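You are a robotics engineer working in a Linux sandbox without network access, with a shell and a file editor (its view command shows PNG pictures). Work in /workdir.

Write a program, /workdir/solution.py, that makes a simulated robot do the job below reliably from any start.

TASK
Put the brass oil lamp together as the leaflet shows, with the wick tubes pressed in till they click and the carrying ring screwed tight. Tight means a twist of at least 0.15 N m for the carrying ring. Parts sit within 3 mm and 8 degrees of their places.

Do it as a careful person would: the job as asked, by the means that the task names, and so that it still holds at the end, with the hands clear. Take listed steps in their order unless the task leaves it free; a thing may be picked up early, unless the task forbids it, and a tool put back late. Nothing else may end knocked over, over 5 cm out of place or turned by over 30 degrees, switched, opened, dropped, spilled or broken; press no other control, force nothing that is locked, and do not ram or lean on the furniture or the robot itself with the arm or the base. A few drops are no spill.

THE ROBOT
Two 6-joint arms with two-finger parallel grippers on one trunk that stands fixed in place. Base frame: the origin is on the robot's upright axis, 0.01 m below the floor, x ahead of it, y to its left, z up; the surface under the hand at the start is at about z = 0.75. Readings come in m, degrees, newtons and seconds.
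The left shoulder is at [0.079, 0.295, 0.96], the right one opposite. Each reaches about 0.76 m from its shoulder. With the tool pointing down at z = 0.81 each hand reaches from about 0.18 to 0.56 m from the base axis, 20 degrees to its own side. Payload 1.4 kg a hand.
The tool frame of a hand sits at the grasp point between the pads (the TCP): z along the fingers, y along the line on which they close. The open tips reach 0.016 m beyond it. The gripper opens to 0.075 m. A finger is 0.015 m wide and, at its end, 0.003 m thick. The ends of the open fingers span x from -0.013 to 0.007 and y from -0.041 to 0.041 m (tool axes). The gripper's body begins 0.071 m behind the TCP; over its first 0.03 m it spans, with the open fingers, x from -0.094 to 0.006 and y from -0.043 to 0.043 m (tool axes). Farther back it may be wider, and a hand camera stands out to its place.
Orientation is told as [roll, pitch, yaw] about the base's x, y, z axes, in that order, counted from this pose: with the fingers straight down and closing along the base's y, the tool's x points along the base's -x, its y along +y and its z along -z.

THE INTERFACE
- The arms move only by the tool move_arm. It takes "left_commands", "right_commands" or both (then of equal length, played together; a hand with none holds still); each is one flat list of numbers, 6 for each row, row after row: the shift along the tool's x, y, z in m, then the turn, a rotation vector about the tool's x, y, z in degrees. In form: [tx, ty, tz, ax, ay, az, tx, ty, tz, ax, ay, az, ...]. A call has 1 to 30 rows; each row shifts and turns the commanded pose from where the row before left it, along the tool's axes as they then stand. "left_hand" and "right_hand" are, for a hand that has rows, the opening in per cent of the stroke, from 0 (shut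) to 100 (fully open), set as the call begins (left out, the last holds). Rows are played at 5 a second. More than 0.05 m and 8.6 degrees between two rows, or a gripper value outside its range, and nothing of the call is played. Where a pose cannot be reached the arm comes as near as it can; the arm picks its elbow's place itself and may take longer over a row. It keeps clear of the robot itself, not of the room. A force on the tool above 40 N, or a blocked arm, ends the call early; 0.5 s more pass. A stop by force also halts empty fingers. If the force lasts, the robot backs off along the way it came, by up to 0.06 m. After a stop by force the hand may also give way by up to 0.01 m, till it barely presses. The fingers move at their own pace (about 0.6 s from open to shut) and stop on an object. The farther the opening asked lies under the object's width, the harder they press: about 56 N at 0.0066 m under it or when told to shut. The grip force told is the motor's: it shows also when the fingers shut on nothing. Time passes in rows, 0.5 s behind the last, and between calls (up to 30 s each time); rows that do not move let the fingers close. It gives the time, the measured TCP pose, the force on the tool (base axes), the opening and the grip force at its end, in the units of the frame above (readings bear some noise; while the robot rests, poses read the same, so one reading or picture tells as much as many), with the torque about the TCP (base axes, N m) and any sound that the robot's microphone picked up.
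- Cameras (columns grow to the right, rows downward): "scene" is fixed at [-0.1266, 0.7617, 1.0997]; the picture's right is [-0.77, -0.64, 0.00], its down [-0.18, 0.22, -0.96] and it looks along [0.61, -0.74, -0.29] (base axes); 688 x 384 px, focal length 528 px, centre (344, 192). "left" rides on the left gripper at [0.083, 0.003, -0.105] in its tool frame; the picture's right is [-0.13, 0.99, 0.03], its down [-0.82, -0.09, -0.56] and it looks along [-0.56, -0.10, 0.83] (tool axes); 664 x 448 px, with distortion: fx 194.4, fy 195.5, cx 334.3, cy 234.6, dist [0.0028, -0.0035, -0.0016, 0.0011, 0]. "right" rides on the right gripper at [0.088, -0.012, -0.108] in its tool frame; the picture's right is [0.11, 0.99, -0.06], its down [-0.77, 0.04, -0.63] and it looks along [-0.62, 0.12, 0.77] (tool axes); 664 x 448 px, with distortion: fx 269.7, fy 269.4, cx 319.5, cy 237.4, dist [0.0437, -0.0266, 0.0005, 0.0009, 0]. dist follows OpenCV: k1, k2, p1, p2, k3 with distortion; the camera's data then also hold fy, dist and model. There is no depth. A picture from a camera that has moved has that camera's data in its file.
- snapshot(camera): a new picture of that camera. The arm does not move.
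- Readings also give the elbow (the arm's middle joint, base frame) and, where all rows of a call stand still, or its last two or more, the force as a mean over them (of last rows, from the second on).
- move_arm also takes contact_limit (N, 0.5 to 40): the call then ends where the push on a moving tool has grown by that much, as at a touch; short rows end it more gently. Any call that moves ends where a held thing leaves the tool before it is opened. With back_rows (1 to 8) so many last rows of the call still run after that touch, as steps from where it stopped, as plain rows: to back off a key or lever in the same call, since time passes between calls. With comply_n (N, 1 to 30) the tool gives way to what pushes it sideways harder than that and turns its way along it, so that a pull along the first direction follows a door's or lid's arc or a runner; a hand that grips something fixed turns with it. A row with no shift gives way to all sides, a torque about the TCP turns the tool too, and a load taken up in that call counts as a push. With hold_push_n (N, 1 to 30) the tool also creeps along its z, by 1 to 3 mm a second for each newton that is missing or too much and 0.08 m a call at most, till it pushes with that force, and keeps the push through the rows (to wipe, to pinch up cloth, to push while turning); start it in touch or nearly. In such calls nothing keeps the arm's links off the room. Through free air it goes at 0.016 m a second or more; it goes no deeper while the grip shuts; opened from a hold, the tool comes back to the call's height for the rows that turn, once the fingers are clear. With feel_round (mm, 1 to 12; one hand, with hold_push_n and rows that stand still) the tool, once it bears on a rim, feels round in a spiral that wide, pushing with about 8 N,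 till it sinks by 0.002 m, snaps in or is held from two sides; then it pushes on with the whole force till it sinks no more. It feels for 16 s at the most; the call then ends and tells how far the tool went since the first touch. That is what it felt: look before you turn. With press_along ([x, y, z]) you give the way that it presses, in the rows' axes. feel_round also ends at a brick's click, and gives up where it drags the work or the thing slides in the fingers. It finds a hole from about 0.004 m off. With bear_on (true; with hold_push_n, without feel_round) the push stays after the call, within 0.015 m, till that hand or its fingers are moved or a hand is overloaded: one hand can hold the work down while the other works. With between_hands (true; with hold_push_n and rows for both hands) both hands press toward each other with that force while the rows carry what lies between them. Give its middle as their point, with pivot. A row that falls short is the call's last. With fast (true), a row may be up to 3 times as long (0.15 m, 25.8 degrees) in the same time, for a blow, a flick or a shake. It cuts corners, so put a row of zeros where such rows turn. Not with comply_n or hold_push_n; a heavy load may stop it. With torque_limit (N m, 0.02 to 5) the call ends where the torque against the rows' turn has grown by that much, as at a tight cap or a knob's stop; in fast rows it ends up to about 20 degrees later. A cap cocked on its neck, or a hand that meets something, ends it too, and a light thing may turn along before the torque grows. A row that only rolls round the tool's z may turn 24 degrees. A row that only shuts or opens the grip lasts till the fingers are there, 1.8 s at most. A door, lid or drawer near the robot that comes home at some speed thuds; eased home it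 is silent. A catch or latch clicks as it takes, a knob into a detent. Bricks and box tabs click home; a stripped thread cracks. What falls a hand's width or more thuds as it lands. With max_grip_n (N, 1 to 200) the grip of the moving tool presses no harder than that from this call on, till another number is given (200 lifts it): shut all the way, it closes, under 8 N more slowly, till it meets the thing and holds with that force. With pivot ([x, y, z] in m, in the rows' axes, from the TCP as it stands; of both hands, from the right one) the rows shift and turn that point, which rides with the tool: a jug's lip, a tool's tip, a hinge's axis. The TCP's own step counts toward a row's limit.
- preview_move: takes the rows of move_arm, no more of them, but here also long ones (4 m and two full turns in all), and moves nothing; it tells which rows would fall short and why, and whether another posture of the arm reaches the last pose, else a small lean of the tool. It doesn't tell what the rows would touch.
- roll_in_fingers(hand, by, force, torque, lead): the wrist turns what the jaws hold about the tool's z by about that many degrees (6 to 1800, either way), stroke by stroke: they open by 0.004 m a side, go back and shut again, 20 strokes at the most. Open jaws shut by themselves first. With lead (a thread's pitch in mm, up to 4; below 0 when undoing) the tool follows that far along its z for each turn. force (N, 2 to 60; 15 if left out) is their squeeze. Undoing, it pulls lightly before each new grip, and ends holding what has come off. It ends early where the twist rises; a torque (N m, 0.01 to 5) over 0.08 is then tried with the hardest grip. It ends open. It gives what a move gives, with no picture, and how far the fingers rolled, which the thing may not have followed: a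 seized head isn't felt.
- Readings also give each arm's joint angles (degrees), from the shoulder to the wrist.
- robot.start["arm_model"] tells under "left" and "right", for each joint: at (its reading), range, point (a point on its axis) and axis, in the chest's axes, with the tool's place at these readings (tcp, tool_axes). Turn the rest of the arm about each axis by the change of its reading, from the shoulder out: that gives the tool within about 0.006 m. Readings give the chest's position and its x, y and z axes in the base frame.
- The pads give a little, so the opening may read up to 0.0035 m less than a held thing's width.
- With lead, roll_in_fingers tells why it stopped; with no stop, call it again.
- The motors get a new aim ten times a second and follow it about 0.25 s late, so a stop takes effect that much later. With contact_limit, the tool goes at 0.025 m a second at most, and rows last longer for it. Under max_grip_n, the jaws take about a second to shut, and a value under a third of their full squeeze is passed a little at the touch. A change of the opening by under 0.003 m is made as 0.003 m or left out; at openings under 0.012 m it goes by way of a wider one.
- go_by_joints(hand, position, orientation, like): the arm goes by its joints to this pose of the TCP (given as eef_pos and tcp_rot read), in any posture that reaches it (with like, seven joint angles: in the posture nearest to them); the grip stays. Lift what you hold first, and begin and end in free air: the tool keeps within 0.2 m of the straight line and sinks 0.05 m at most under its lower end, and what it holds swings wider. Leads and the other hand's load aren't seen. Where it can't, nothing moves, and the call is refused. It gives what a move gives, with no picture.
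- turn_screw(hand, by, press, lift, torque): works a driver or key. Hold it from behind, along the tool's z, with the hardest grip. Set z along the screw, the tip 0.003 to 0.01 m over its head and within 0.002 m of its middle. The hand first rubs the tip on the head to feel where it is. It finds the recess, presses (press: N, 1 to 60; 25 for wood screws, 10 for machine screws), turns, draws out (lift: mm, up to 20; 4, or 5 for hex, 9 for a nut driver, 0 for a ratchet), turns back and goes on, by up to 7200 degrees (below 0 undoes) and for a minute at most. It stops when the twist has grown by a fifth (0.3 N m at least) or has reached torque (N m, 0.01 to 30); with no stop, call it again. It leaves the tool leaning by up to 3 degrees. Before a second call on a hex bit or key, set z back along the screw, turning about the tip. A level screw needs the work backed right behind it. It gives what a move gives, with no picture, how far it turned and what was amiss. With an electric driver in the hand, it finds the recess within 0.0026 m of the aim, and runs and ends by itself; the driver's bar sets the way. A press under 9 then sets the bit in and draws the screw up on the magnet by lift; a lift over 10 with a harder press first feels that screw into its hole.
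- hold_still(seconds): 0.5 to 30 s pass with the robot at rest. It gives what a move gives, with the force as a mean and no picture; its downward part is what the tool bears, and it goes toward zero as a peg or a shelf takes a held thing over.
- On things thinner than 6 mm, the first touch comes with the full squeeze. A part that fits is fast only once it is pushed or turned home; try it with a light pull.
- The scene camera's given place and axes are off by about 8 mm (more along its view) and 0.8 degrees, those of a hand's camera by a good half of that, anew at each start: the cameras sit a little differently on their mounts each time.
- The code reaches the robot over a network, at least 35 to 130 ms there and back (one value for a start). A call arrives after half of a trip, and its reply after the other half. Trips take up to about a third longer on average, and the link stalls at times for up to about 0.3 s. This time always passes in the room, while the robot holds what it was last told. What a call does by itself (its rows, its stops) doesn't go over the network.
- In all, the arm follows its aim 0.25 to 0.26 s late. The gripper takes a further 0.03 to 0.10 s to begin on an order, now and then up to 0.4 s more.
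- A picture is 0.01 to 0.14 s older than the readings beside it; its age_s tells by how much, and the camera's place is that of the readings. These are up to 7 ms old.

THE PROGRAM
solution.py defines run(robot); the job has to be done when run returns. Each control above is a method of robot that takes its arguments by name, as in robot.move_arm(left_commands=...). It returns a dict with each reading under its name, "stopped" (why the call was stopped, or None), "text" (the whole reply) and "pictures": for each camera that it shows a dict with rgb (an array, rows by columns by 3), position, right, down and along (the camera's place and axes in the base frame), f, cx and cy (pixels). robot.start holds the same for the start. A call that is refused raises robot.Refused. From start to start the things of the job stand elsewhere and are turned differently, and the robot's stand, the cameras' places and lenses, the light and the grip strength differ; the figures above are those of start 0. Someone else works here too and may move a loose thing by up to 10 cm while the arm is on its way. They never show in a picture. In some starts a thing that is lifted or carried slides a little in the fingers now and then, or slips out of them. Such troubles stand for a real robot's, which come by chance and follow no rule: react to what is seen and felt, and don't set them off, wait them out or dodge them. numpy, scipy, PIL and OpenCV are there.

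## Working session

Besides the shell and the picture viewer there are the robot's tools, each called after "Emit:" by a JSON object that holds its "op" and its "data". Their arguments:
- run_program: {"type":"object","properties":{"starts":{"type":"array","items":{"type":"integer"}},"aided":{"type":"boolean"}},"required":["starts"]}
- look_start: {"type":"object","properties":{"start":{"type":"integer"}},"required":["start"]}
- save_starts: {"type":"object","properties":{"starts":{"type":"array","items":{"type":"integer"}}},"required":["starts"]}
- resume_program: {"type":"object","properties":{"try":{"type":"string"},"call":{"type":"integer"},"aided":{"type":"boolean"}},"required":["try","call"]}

Start 0 reads:
time_s: 0.0
left_eef_pos: [0.331, 0.214, 0.9698]
left_tcp_rot: [-0.3, 0.2, -0.4]
left_ft_force: [0.8, -0.2, -0.2]
left_torque: [0.02, 0.02, -0.05]
left_opening: 0.075
left_gripper_force: 0.0
left_joint angles: [15.1, 12.0, 0.0, 93.6, 74.5, 89.7, 14.8]
left_elbow: [0.1319, 0.2799, 1.218]
right_eef_pos: [0.3066, -0.1258, 0.9938]
right_tcp_rot: [0.8, 0.5, 0.9]
right_ft_force: [-0.7, -0.3, -0.2]
right_torque: [0.03, -0.06, 0.03]
right_opening: 0.075
right_gripper_force: 0.0
right_joint angles: [30.6, 14.9, 0.0, 84.6, 80.5, 89.1, 29.8]
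right_elbow: [0.1361, -0.255, 1.2152]
chest position: [-0.0001, -0.0001, 0.9599]
chest axes: [[1.0, -0.0002, 0.0], [0.0002, 1.0, 0.0], [0.0, 0.0, 1.0]]
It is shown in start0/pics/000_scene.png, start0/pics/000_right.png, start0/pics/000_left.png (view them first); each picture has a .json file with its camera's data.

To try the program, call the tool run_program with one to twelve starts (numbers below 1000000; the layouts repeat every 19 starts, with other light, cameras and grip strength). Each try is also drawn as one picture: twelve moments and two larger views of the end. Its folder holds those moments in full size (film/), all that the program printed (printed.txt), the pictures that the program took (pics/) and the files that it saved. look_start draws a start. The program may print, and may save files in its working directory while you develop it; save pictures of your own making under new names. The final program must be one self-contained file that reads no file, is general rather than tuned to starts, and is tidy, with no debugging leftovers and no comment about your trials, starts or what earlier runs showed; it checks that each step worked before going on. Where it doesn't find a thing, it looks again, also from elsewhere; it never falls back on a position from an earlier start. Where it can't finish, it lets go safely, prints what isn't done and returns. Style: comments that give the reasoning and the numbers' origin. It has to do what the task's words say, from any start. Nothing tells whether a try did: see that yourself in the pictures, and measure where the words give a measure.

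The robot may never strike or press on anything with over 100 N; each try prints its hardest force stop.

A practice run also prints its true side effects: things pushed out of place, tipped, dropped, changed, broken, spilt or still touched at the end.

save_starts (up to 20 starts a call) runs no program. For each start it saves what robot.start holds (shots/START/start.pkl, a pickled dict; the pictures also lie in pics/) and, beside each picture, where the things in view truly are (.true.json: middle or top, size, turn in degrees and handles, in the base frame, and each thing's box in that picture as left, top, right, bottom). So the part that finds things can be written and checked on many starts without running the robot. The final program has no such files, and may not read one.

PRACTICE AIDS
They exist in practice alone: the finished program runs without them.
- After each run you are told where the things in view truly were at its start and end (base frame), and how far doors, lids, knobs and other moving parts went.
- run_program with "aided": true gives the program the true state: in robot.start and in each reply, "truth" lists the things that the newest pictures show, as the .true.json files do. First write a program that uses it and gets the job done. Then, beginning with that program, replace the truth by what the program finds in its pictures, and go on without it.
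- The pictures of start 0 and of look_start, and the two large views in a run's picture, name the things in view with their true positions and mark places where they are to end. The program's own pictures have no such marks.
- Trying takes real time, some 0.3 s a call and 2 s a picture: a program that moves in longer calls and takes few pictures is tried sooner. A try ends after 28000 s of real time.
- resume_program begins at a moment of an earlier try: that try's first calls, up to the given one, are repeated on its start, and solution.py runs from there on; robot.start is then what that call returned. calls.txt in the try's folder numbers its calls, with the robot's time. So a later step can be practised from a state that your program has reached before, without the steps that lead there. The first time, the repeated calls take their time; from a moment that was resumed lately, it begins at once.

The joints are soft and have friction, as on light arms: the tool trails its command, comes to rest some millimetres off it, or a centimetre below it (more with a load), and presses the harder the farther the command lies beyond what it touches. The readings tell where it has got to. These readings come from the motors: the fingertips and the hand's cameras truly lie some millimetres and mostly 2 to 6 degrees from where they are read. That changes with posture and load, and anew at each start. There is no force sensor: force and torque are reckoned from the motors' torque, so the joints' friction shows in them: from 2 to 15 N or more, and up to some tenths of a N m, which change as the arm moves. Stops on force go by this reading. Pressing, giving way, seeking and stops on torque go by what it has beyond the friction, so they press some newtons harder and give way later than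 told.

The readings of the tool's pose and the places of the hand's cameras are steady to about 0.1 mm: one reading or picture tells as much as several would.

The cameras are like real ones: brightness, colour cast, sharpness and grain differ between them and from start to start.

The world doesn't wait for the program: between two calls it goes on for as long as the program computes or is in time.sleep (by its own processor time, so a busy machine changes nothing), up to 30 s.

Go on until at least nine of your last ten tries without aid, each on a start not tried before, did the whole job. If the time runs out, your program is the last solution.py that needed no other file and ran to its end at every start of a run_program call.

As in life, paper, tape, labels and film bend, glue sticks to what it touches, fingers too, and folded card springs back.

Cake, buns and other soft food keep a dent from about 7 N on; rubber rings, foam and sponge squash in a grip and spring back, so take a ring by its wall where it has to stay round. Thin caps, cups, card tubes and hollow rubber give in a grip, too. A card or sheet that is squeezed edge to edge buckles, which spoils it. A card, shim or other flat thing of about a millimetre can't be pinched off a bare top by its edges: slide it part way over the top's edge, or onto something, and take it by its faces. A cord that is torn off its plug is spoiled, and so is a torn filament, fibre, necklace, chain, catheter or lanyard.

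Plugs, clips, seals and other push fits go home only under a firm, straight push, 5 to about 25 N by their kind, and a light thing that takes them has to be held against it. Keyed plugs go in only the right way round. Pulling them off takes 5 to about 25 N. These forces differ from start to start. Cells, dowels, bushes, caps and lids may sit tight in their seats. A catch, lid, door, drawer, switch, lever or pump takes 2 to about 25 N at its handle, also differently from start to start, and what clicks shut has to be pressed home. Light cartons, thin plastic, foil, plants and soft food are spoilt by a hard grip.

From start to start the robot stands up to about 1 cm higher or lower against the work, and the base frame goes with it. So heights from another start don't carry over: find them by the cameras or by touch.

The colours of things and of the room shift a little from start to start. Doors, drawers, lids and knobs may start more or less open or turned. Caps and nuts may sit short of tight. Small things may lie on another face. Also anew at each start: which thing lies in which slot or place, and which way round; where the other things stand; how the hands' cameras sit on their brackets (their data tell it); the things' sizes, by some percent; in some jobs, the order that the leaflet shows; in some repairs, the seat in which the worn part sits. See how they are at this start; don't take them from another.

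```bash
cd /workdir; ls -laR . | head -50; cat start0/pics/*.json; nproc; python3 -c "import cv2, scipy, numpy; print(cv2.__version__, scipy.__version__, numpy.__version__)"; pip list 2>/dev/null
```

```text
.:
total 16
drwxr-xr-x  4 agent agent 4096 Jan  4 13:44 .
drwxr-xr-x 22 root  root  4096 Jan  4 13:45 ..
drwxr-xr-x  2 agent agent 4096 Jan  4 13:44 pics
drwxr-xr-x  3 agent agent 4096 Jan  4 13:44 start0

./pics:
total 8
drwxr-xr-x 2 agent agent 4096 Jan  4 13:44 .
drwxr-xr-x 4 agent agent 4096 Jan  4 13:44 ..

./start0:
total 12
drwxr-xr-x 3 agent agent 4096 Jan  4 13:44 .
drwxr-xr-x 4 agent agent 4096 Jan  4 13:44 ..
drwxr-xr-x 2 agent agent 4096 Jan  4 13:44 pics

./start0/pics:
total 1240
drwxr-xr-x 2 agent agent   4096 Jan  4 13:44 .
drwxr-xr-x 3 agent agent   4096 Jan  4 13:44 ..
-rw-r--r-- 1 agent agent    278 Jan  1  1970 000_left.json
-rw-r--r-- 1 agent agent 405702 Jan  1  1970 000_left.png
-rw-r--r-- 1 agent agent    276 Jan  1  1970 000_right.json
-rw-r--r-- 1 agent agent 449219 Jan  1  1970 000_right.png
-rw-r--r-- 1 agent agent    199 Jan  1  1970 000_scene.json
-rw-r--r-- 1 agent agent 386225 Jan  1  1970 000_scene.png
{"position": [0.2484, 0.2188, 1.0736], "right": [0.1413, 0.9893, -0.0359], "down": [0.8212, -0.0968, 0.5623], "along": [0.5528, -0.109, -0.8262], "f": 194.4, "cx": 334.3, "cy": 234.6, "fy": 195.5, "dist": [0.0028, -0.0035, -0.0016, 0.0011, 0], "model": "radial", "age_s": 0.044}{"position": [0.2198, -0.1388, 1.1012], "right": [-0.1232, 0.9894, 0.0771], "down": [0.7776, 0.0479, 0.627], "along": [0.6167, 0.1373, -0.7752], "f": 269.7, "cx": 319.5, "cy": 237.4, "fy": 269.4, "dist": [0.0437, -0.0266, 0.0005, 0.0009, 0], "model": "radial", "age_s": 0.022}{"position": [-0.1266, 0.7617, 1.0997], "right": [-0.7696, -0.6385, 0.0], "down": [-0.1833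, 0.2209, -0.9579], "along": [0.6116, -0.7372, -0.287], "f": 527.5, "cx": 344.0, "cy": 192.0, "age_s": 0.021}2
4.12.0 1.16.1 2.3.5
```

View /workdir/start0/pics/000_scene.png

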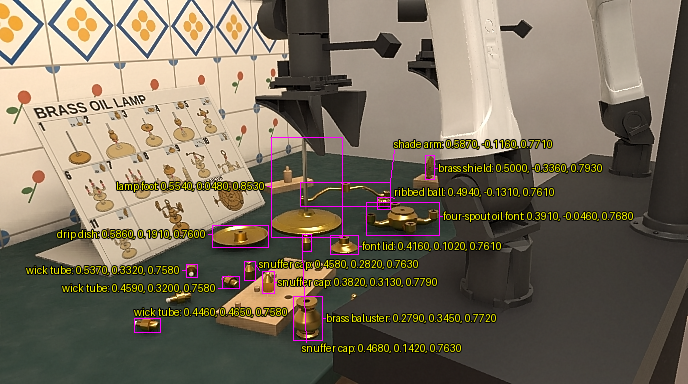

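View /workdir/start0/pics/000_right.png

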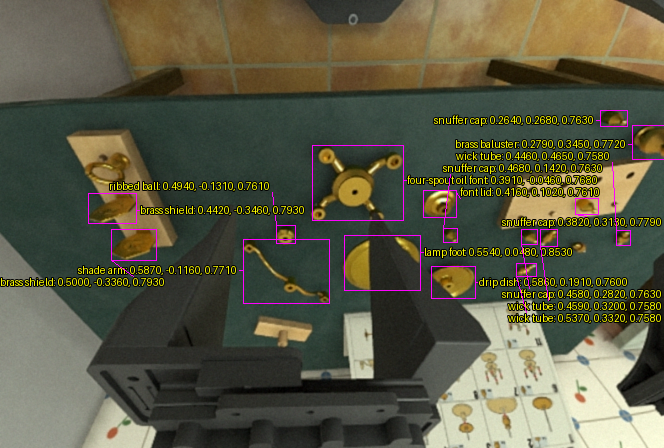

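View /workdir/start0/pics/000_left.png

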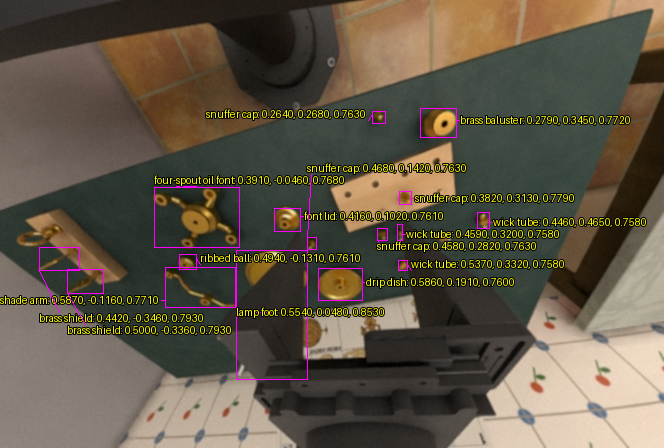

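Emit:
{"op": "save_starts", "data": {"starts": [0,1,2,3,4,5,6,7,8,9,10,11,12,13,14,15,16,17,18,19]}}

```text
shots/0: start.pkl, pics/000_scene.true.json, pics/000_right.true.json, pics/000_left.true.json
shots/1: start.pkl, pics/000_scene.true.json, pics/000_right.true.json, pics/000_left.true.json
shots/2: start.pkl, pics/000_scene.true.json, pics/000_right.true.json, pics/000_left.true.json
shots/3: start.pkl, pics/000_scene.true.json, pics/000_right.true.json, pics/000_left.true.json
shots/4: start.pkl, pics/000_scene.true.json, pics/000_right.true.json, pics/000_left.true.json
shots/5: start.pkl, pics/000_scene.true.json, pics/000_right.true.json, pics/000_left.true.json
shots/6: start.pkl, pics/000_scene.true.json, pics/000_right.true.json, pics/000_left.true.json
shots/7: start.pkl, pics/000_scene.true.json, pics/000_right.true.json, pics/000_left.true.json
shots/8: start.pkl, pics/000_scene.true.json, pics/000_right.true.json, pics/000_left.true.json
shots/9: start.pkl, pics/000_scene.true.json, pics/000_right.true.json, pics/000_left.true.json
shots/10: start.pkl, pics/000_scene.true.json, pics/000_right.true.json, pics/000_left.true.json
shots/11: start.pkl, pics/000_scene.true.json, pics/000_right.true.json, pics/000_left.true.json
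shots/12: start.pkl, pics/000_scene.true.json, pics/000_right.true.json, pics/000_left.true.json
shots/13: start.pkl, pics/000_scene.true.json, pics/000_right.true.json, pics/000_left.true.json
shots/14: start.pkl, pics/000_scene.true.json, pics/000_right.true.json, pics/000_left.true.json
shots/15: start.pkl, pics/000_scene.true.json, pics/000_right.true.json, pics/000_left.true.json
shots/16: start.pkl, pics/000_scene.true.json, pics/000_right.true.json, pics/000_left.true.json
shots/17: start.pkl, pics/000_scene.true.json, pics/000_right.true.json, pics/000_left.true.json
shots/18: start.pkl, pics/000_scene.true.json, pics/000_right.true.json, pics/000_left.true.json
shots/19: start.pkl, pics/000_scene.true.json, pics/000_right.true.json, pics/000_left.true.json
```

Emit:
{"op": "look_start", "data": {"start": 1}}

```text
time_s: 0.0
left_eef_pos: [0.2813, 0.1804, 1.0122]
left_tcp_rot: [-0.6, 0.4, -0.3]
left_ft_force: [0.4, 1.2, -0.3]
left_torque: [-0.01, -0.02, -0.01]
left_opening: 0.0749
left_gripper_force: 0.0
left_joint angles: [23.9, 4.5, 0.0, 92.7, 82.9, 89.3, 23.5]
left_elbow: [0.0969, 0.2829, 1.2231]
right_eef_pos: [0.3084, -0.1152, 0.9605]
right_tcp_rot: [-0.6, 1.4, 0.7]
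right_ft_force: [0.5, 0.2, -0.5]
right_torque: [-0.02, -0.03, 0.01]
right_opening: 0.0749
right_gripper_force: 0.0
right_joint angles: [32.3, 17.8, 0.0, 88.6, 75.1, 89.8, 31.6]
right_elbow: [0.145, -0.246, 1.2109]
chest position: [0.0001, -0.0001, 0.9601]
chest axes: [[1.0, -0.0004, 0.0], [0.0004, 1.0, 0.0], [0.0, 0.0, 1.0]]
pictures: runs/002_start1/pics/000_scene.png, runs/002_start1/pics/000_right.png, runs/002_start1/pics/000_left.png
```

```bash
cd /workdir; ls -R shots/0 runs; for f in shots/0/pics/*.true.json; do echo $f; python3 -c "
import json,sys
d=json.load(open('$f'))
if isinstance(d,dict):
  for k,v in d.items():
    if isinstance(v,list):
      print(k)
      for x in v: print('  ',x)
    else: print(k,v)
else:
  for x in d: print(x)
"; done; python3 -c "
import pickle
d=pickle.load(open('shots/0/start.pkl','rb'))
for k,v in d.items():
  if k=='pictures':
    for c,p in v.items(): print(c,{a:(b if a!='rgb' else b.shape) for a,b in p.items()})
  else: print(k,':',v)
"; python3 -V; free -g; which gcc g++ cc clang; python3 -c "import torch"; ls $(python3 -c "import numpy,os;print(os.path.dirname(numpy.__path__[0]))")
```

```text
runs:
002_start1

runs/002_start1:
pics

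runs/002_start1/pics:
000_left.json
000_left.png
000_right.json
000_right.png
000_scene.json
000_scene.png

shots/0:
pics
start.pkl

shots/0/pics:
000_left.json
000_left.png
000_left.true.json
000_right.json
000_right.png
000_right.true.json
000_scene.json
000_scene.png
000_scene.true.json
shots/0/pics/000_left.true.json
time_s 0.0
things
   {'name': 'lamp foot', 'centre': [0.554, 0.048, 0.853], 'size': [0.139, 0.139, 0.207], 'yaw': -158.0, 'tilt': 0, 'foot_top_z': [0.75, 0.956], 'box': [236, 250, 307, 379]}
   {'name': 'brass baluster', 'centre': [0.279, 0.345, 0.772], 'size': [0.034, 0.034, 0.046], 'yaw': 50.0, 'tilt': 0, 'foot_top_z': [0.75, 0.795], 'box': [420, 108, 456, 137]}
   {'name': 'drip dish', 'centre': [0.586, 0.191, 0.76], 'size': [0.099, 0.099, 0.02], 'yaw': -63.0, 'tilt': 0, 'foot_top_z': [0.75, 0.769], 'box': [318, 268, 362, 300]}
   {'name': 'ribbed ball', 'centre': [0.494, -0.131, 0.761], 'size': [0.029, 0.029, 0.022], 'yaw': 19.0, 'tilt': 0, 'foot_top_z': [0.75, 0.771], 'box': [179, 254, 196, 269]}
   {'name': 'four-spout oil font', 'centre': [0.391, -0.046, 0.768], 'size': [0.106, 0.106, 0.038], 'yaw': 2.0, 'tilt': 0, 'foot_top_z': [0.75, 0.787], 'box': [154, 187, 239, 247]}
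   {'name': 'font lid', 'centre': [0.416, 0.102, 0.761], 'size': [0.048, 0.045, 0.022], 'yaw': 131.0, 'tilt': 0, 'foot_top_z': [0.75, 0.771], 'box': [274, 208, 300, 231]}
   {'name': 'snuffer cap', 'centre': [0.382, 0.313, 0.779], 'size': [0.016, 0.016, 0.028], 'yaw': 157.0, 'tilt': 0, 'foot_top_z': [0.765, 0.793], 'box': [399, 191, 411, 204]}
   {'name': 'snuffer cap', 'centre': [0.458, 0.282, 0.763], 'size': [0.016, 0.016, 0.028], 'yaw': 122.0, 'tilt': 0, 'foot_top_z': [0.75, 0.777], 'box': [377, 228, 387, 240]}
   {'name': 'snuffer cap', 'centre': [0.468, 0.142, 0.763], 'size': [0.016, 0.016, 0.028], 'yaw': -43.0, 'tilt': 0, 'foot_top_z': [0.75, 0.777], 'box': [307, 237, 316, 249]}
   {'name': 'snuffer cap', 'centre': [0.264, 0.268, 0.763], 'size': [0.016, 0.016, 0.028], 'yaw': -4.0, 'tilt': 0, 'foot_top_z': [0.75, 0.777], 'box': [372, 111, 385, 123]}
   {'name': 'shade arm', 'centre': [0.587, -0.116, 0.771], 'size': [0.205, 0.02, 0.043], 'yaw': -131.0, 'tilt': 0, 'foot_top_z': [0.75, 0.792], 'box': [165, 267, 235, 307]}
   {'name': 'brass shield', 'centre': [0.442, -0.346, 0.793], 'size': [0.011, 0.05, 0.072], 'yaw': -165.0, 'tilt': 0, 'foot_top_z': [0.757, 0.829], 'box': [39, 247, 79, 270]}
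   {'name': 'brass shield', 'centre': [0.5, -0.336, 0.793], 'size': [0.011, 0.05, 0.072], 'yaw': -171.0, 'tilt': 0, 'foot_top_z': [0.757, 0.829], 'box': [67, 269, 103, 293]}
   {'name': 'wick tube', 'centre': [0.459, 0.32, 0.758], 'size': [0.017, 0.017, 0.033], 'yaw': 0.0, 'tilt': 90, 'foot_top_z': [0.75, 0.766], 'box': [397, 224, 402, 240]}
   {'name': 'wick tube', 'centre': [0.537, 0.332, 0.758], 'size': [0.017, 0.017, 0.033], 'yaw': 144.0, 'tilt': 90, 'foot_top_z': [0.75, 0.766], 'box': [398, 260, 407, 270]}
   {'name': 'wick tube', 'centre': [0.446, 0.465, 0.758], 'size': [0.017, 0.017, 0.033], 'yaw': 26.0, 'tilt': 90, 'foot_top_z': [0.75, 0.766], 'box': [477, 212, 489, 228]}
shots/0/pics/000_right.true.json
time_s 0.0
things
   {'name': 'lamp foot', 'centre': [0.554, 0.048, 0.853], 'size': [0.139, 0.139, 0.207], 'yaw': -158.0, 'tilt': 0, 'foot_top_z': [0.75, 0.956], 'box': [344, 235, 420, 290]}
   {'name': 'brass baluster', 'centre': [0.279, 0.345, 0.772], 'size': [0.034, 0.034, 0.046], 'yaw': 50.0, 'tilt': 0, 'foot_top_z': [0.75, 0.795], 'box': [632, 125, 685, 159]}
   {'name': 'drip dish', 'centre': [0.586, 0.191, 0.76], 'size': [0.099, 0.099, 0.02], 'yaw': -63.0, 'tilt': 0, 'foot_top_z': [0.75, 0.769], 'box': [431, 266, 475, 298]}
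   {'name': 'ribbed ball', 'centre': [0.494, -0.131, 0.761], 'size': [0.029, 0.029, 0.022], 'yaw': 19.0, 'tilt': 0, 'foot_top_z': [0.75, 0.771], 'box': [276, 225, 295, 243]}
   {'name': 'four-spout oil font', 'centre': [0.391, -0.046, 0.768], 'size': [0.106, 0.106, 0.038], 'yaw': 2.0, 'tilt': 0, 'foot_top_z': [0.75, 0.787], 'box': [312, 145, 403, 220]}
   {'name': 'font lid', 'centre': [0.416, 0.102, 0.761], 'size': [0.048, 0.045, 0.022], 'yaw': 131.0, 'tilt': 0, 'foot_top_z': [0.75, 0.771], 'box': [423, 190, 456, 217]}
   {'name': 'snuffer cap', 'centre': [0.382, 0.313, 0.779], 'size': [0.016, 0.016, 0.028], 'yaw': 157.0, 'tilt': 0, 'foot_top_z': [0.765, 0.793], 'box': [575, 198, 598, 214]}
   {'name': 'snuffer cap', 'centre': [0.458, 0.282, 0.763], 'size': [0.016, 0.016, 0.028], 'yaw': 122.0, 'tilt': 0, 'foot_top_z': [0.75, 0.777], 'box': [521, 229, 537, 244]}
   {'name': 'snuffer cap', 'centre': [0.468, 0.142, 0.763], 'size': [0.016, 0.016, 0.028], 'yaw': -43.0, 'tilt': 0, 'foot_top_z': [0.75, 0.777], 'box': [443, 228, 457, 242]}
   {'name': 'snuffer cap', 'centre': [0.264, 0.268, 0.763], 'size': [0.016, 0.016, 0.028], 'yaw': -4.0, 'tilt': 0, 'foot_top_z': [0.75, 0.777], 'box': [600, 110, 627, 126]}
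   {'name': 'shade arm', 'centre': [0.587, -0.116, 0.771], 'size': [0.205, 0.02, 0.043], 'yaw': -131.0, 'tilt': 0, 'foot_top_z': [0.75, 0.792], 'box': [243, 239, 329, 303]}
   {'name': 'brass shield', 'centre': [0.442, -0.346, 0.793], 'size': [0.011, 0.05, 0.072], 'yaw': -165.0, 'tilt': 0, 'foot_top_z': [0.757, 0.829], 'box': [88, 193, 136, 223]}
   {'name': 'brass shield', 'centre': [0.5, -0.336, 0.793], 'size': [0.011, 0.05, 0.072], 'yaw': -171.0, 'tilt': 0, 'foot_top_z': [0.757, 0.829], 'box': [111, 229, 156, 260]}
   {'name': 'wick tube', 'centre': [0.459, 0.32, 0.758], 'size': [0.017, 0.017, 0.033], 'yaw': 0.0, 'tilt': 90, 'foot_top_z': [0.75, 0.766], 'box': [540, 229, 557, 246]}
   {'name': 'wick tube', 'centre': [0.537, 0.332, 0.758], 'size': [0.017, 0.017, 0.033], 'yaw': 144.0, 'tilt': 90, 'foot_top_z': [0.75, 0.766], 'box': [516, 263, 536, 276]}
   {'name': 'wick tube', 'centre': [0.446, 0.465, 0.758], 'size': [0.017, 0.017, 0.033], 'yaw': 26.0, 'tilt': 90, 'foot_top_z': [0.75, 0.766], 'box': [616, 230, 630, 245]}
shots/0/pics/000_scene.true.json
time_s 0.0
things
   {'name': 'lamp foot', 'centre': [0.554, 0.048, 0.853], 'size': [0.139, 0.139, 0.207], 'yaw': -158.0, 'tilt': 0, 'foot_top_z': [0.75, 0.956], 'box': [271, 137, 342, 237]}
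   {'name': 'brass baluster', 'centre': [0.279, 0.345, 0.772], 'size': [0.034, 0.034, 0.046], 'yaw': 50.0, 'tilt': 0, 'foot_top_z': [0.75, 0.795], 'box': [293, 296, 322, 340]}
   {'name': 'drip dish', 'centre': [0.586, 0.191, 0.76], 'size': [0.099, 0.099, 0.02], 'yaw': -63.0, 'tilt': 0, 'foot_top_z': [0.75, 0.769], 'box': [212, 225, 268, 247]}
   {'name': 'ribbed ball', 'centre': [0.494, -0.131, 0.761], 'size': [0.029, 0.029, 0.022], 'yaw': 19.0, 'tilt': 0, 'foot_top_z': [0.75, 0.771], 'box': [377, 197, 390, 209]}
   {'name': 'four-spout oil font', 'centre': [0.391, -0.046, 0.768], 'size': [0.106, 0.106, 0.038], 'yaw': 2.0, 'tilt': 0, 'foot_top_z': [0.75, 0.787], 'box': [366, 202, 439, 235]}
   {'name': 'font lid', 'centre': [0.416, 0.102, 0.761], 'size': [0.048, 0.045, 0.022], 'yaw': 131.0, 'tilt': 0, 'foot_top_z': [0.75, 0.771], 'box': [330, 235, 358, 254]}
   {'name': 'snuffer cap', 'centre': [0.382, 0.313, 0.779], 'size': [0.016, 0.016, 0.028], 'yaw': 157.0, 'tilt': 0, 'foot_top_z': [0.765, 0.793], 'box': [262, 271, 274, 293]}
   {'name': 'snuffer cap', 'centre': [0.458, 0.282, 0.763], 'size': [0.016, 0.016, 0.028], 'yaw': 122.0, 'tilt': 0, 'foot_top_z': [0.75, 0.777], 'box': [244, 261, 255, 280]}
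   {'name': 'snuffer cap', 'centre': [0.468, 0.142, 0.763], 'size': [0.016, 0.016, 0.028], 'yaw': -43.0, 'tilt': 0, 'foot_top_z': [0.75, 0.777], 'box': [302, 234, 311, 251]}
   {'name': 'snuffer cap', 'centre': [0.264, 0.268, 0.763], 'size': [0.016, 0.016, 0.028], 'yaw': -4.0, 'tilt': 0, 'foot_top_z': [0.75, 0.777]}
   {'name': 'shade arm', 'centre': [0.587, -0.116, 0.771], 'size': [0.205, 0.02, 0.043], 'yaw': -131.0, 'tilt': 0, 'foot_top_z': [0.75, 0.792], 'box': [300, 182, 390, 206]}
   {'name': 'brass shield', 'centre': [0.442, -0.346, 0.793], 'size': [0.011, 0.05, 0.072], 'yaw': -165.0, 'tilt': 0, 'foot_top_z': [0.757, 0.829]}
   {'name': 'brass shield', 'centre': [0.5, -0.336, 0.793], 'size': [0.011, 0.05, 0.072], 'yaw': -171.0, 'tilt': 0, 'foot_top_z': [0.757, 0.829], 'box': [425, 155, 434, 179]}
   {'name': 'wick tube', 'centre': [0.459, 0.32, 0.758], 'size': [0.017, 0.017, 0.033], 'yaw': 0.0, 'tilt': 90, 'foot_top_z': [0.75, 0.766], 'box': [222, 276, 239, 288]}
   {'name': 'wick tube', 'centre': [0.537, 0.332, 0.758], 'size': [0.017, 0.017, 0.033], 'yaw': 144.0, 'tilt': 90, 'foot_top_z': [0.75, 0.766], 'box': [186, 264, 197, 277]}
   {'name': 'wick tube', 'centre': [0.446, 0.465, 0.758], 'size': [0.017, 0.017, 0.033], 'yaw': 26.0, 'tilt': 90, 'foot_top_z': [0.75, 0.766], 'box': [134, 318, 160, 332]}
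stopped : None
text : time_s: 0.0
left_eef_pos: [0.331, 0.214, 0.9698]
left_tcp_rot: [-0.3, 0.2, -0.4]
left_ft_force: [0.8, -0.2, -0.2]
left_torque: [0.02, 0.02, -0.05]
left_opening: 0.075
left_gripper_force: 0.0
left_joint angles: [15.1, 12.0, 0.0, 93.6, 74.5, 89.7, 14.8]
left_elbow: [0.1319, 0.2799, 1.218]
right_eef_pos: [0.3066, -0.1258, 0.9938]
right_tcp_rot: [0.8, 0.5, 0.9]
right_ft_force: [-0.7, -0.3, -0.2]
right_torque: [0.03, -0.06, 0.03]
right_opening: 0.075
right_gripper_force: 0.0
right_joint angles: [30.6, 14.9, 0.0, 84.6, 80.5, 89.1, 29.8]
right_elbow: [0.1361, -0.255, 1.2152]
chest position: [-0.0001, -0.0001, 0.9599]
chest axes: [[1.0, -0.0002, 0.0], [0.0002, 1.0, 0.0], [0.0, 0.0, 1.0]]
time_s : 0.0
left_eef_pos : [0.331, 0.214, 0.9698]
left_tcp_rot : [-0.3, 0.2, -0.4]
left_ft_force : [0.8, -0.2, -0.2]
left_torque : [0.02, 0.02, -0.05]
left_opening : 0.075
left_gripper_force : 0.0
left_joint angles : [15.1, 12.0, 0.0, 93.6, 74.5, 89.7, 14.8]
left_elbow : [0.1319, 0.2799, 1.218]
right_eef_pos : [0.3066, -0.1258, 0.9938]
right_tcp_rot : [0.8, 0.5, 0.9]
right_ft_force : [-0.7, -0.3, -0.2]
right_torque : [0.03, -0.06, 0.03]
right_opening : 0.075
right_gripper_force : 0.0
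right_joint angles : [30.6, 14.9, 0.0, 84.6, 80.5, 89.1, 29.8]
right_elbow : [0.1361, -0.255, 1.2152]
chest position : [-0.0001, -0.0001, 0.9599]
chest axes : [[1.0, -0.0002, 0.0], [0.0002, 1.0, 0.0], [0.0, 0.0, 1.0]]
scene {'position': array([-0.1266,  0.7617,  1.0997]), 'right': array([-0.7696, -0.6385,  0.    ]), 'down': array([-0.1833,  0.2209, -0.9579]), 'along': array([ 0.6116, -0.7372, -0.287 ]), 'f': 527.5, 'cx': 344.0, 'cy': 192.0, 'age_s': 0.021, 'rgb': (384, 688, 3)}
right {'position': array([ 0.2198, -0.1388,  1.1012]), 'right': array([-0.1232,  0.9894,  0.0771]), 'down': array([0.7776, 0.0479, 0.627 ]), 'along': array([ 0.6167,  0.1373, -0.7752]), 'f': 269.7, 'cx': 319.5, 'cy': 237.4, 'fy': 269.4, 'dist': array([ 0.0437, -0.0266,  0.0005,  0.0009,  0.    ]), 'model': 'radial', 'age_s': 0.022, 'rgb': (448, 664, 3)}
left {'position': array([0.2484, 0.2188, 1.0736]), 'right': array([ 0.1413,  0.9893, -0.0359]), 'down': array([ 0.8212, -0.0968,  0.5623]), 'along': array([ 0.5528, -0.109 , -0.8262]), 'f': 194.4, 'cx': 334.3, 'cy': 234.6, 'fy': 195.5, 'dist': array([ 0.0028, -0.0035, -0.0016,  0.0011,  0.    ]), 'model': 'radial', 'age_s': 0.044, 'rgb': (448, 664, 3)}
arm_model : {'left': {'at': [15.14, 12.02, 0.0, 93.6, 74.51, 89.68, 14.78], 'range': [[-148.0, 173.0], [-88.0, 118.0], [0.0, 0.0], [2.0, 175.0], [-88.0, 88.0], [2.0, 178.0], [-118.0, 118.0]], 'point': [[0.06, 0.3, -0.0409], [0.0793, 0.2948, 0.0], [0.0793, 0.2948, 0.0], [0.1324, 0.2804, 0.2582], [0.3757, 0.2145, 0.25], [0.4137, 0.2043, 0.1759], [0.3755, 0.2144, 0.1407]], 'axis': [[0.0, 0.0, -1.0], [0.2612, 0.9653, 0.0], [0.0, 0.0, 0.0], [0.2612, 0.9653, 0.0], [0.2612, 0.9653, 0.0], [0.9653, -0.2612, -0.0022], [0.0036, 0.0049, 1.0]], 'slides': [False, False, False, False, False, False, False], 'tcp': [0.331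, 0.2141, 0.0099], 'tool_axes': [[-1.0, 0.0063, 0.0036], [0.0063, 1.0, -0.0049], [-0.0036, -0.0049, -1.0]]}, 'right': {'at': [30.63, 14.9, 0.0, 84.64, 80.48, 89.12, 29.75], 'range': [[-148.0, 173.0], [-88.0, 118.0], [0.0, 0.0], [2.0, 175.0], [-88.0, 88.0], [2.0, 178.0], [-118.0, 118.0]], 'point': [[0.06, -0.3, -0.0409], [0.0772, -0.2898, 0.0], [0.0772, -0.2898, 0.0], [0.1356, -0.2552, 0.2551], [0.3521, -0.127, 0.2737], [0.3861, -0.1069, 0.1996], [0.3518, -0.1266, 0.1644]], 'axis': [[0.0, 0.0, 1.0], [-0.5095, 0.8605, 0.0], [0.0, 0.0, 0.0], [-0.5095, 0.8605, 0.0], [-0.5095, 0.8605, 0.0], [-0.8605, -0.5095, 0.0005], [-0.0082, 0.013, -0.9999]], 'slides': [False, False, False, False, False, False, False], 'tcp': [0.3067, -0.1256, 0.0337], 'tool_axes': [[-0.9999, -0.0153, 0.008], [-0.0152, 0.9998, 0.0131], [-0.0082, 0.013, -0.9999]]}}
Python 3.13.15
               total        used        free      shared  buff/cache   available
Mem:               3           0           3           0           0           3
Swap:              0           0           0
OpenGL
PIL
__pycache__
absl
absl_py-2.2.2.dist-info
etils
etils-1.12.0.dist-info
fsspec
fsspec-2024.12.0.dist-info
glfw
glfw-2.10.0.dist-info
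importlib_resources
importlib_resources-6.4.4.dist-info
mujoco
mujoco-3.10.0.dist-info
mujoco.libs
numpy
numpy-2.3.5.dist-info
numpy.libs
pillow-12.3.0.dist-info
pillow.libs
pyopengl-3.1.10.dist-info
scipy
scipy-1.16.1.dist-info
scipy.libs
typing_extensions-4.15.0.dist-info
typing_extensions.py
zipp
zipp-3.21.0.dist-infowhich: no gcc in (/usr/local/sbin:/usr/local/bin:/usr/sbin:/usr/bin:/sbin:/bin)
which: no g++ in (/usr/local/sbin:/usr/local/bin:/usr/sbin:/usr/bin:/sbin:/bin)
which: no cc in (/usr/local/sbin:/usr/local/bin:/usr/sbin:/usr/bin:/sbin:/bin)
which: no clang in (/usr/local/sbin:/usr/local/bin:/usr/sbin:/usr/bin:/sbin:/bin)
Traceback (most recent call last):
  File "<string>", line 1, in <module>
    import torch
ModuleNotFoundError: No module named 'torch'
```

View /workdir/runs/002_start1/pics/000_scene.png

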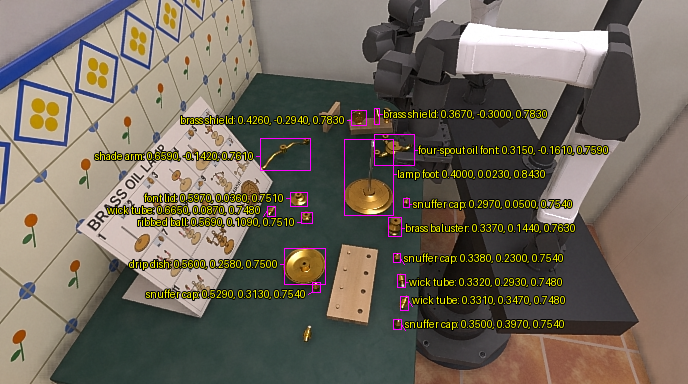

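```bash
cd /workdir; mkdir -p dev tmp; cat > dev/sheet.py <<'E'
import cv2,sys,numpy as np
def sheet(ims,cols,out,scale=1,labels=None):
    h=max(i.shape[0] for i in ims); w=max(i.shape[1] for i in ims)
    rows=(len(ims)+cols-1)//cols
    S=np.zeros((rows*h,cols*w,3),np.uint8)
    for k,i in enumerate(ims):
        S[k//cols*h:k//cols*h+i.shape[0],k%cols*w:k%cols*w+i.shape[1]]=i
    if scale!=1: S=cv2.resize(S,None,fx=scale,fy=scale,interpolation=cv2.INTER_CUBIC if scale>1 else cv2.INTER_AREA)
    if labels:
        for k,l in enumerate(labels):
            cv2.putText(S,str(l),(int(k%cols*w*scale)+3,int(k//cols*h*scale)+14),0,0.5,(0,0,255),2)
    cv2.imwrite(out,S)
E
python3 -c "
import sys; sys.path.insert(0,'dev')
from sheet import *
sheet([cv2.imread(f'shots/{i}/pics/000_scene.png') for i in range(0,9)],3,'tmp/a.png',1,range(0,9))
sheet([cv2.imread(f'shots/{i}/pics/000_scene.png') for i in range(9,20)],3,'tmp/b.png',1,range(9,20))
i=cv2.imread('shots/0/pics/000_scene.png'); cv2.imwrite('tmp/c.png',cv2.resize(i[70:350,20:460],None,fx=4,fy=4,interpolation=cv2.INTER_CUBIC))
"
```

```text
(no output)
```

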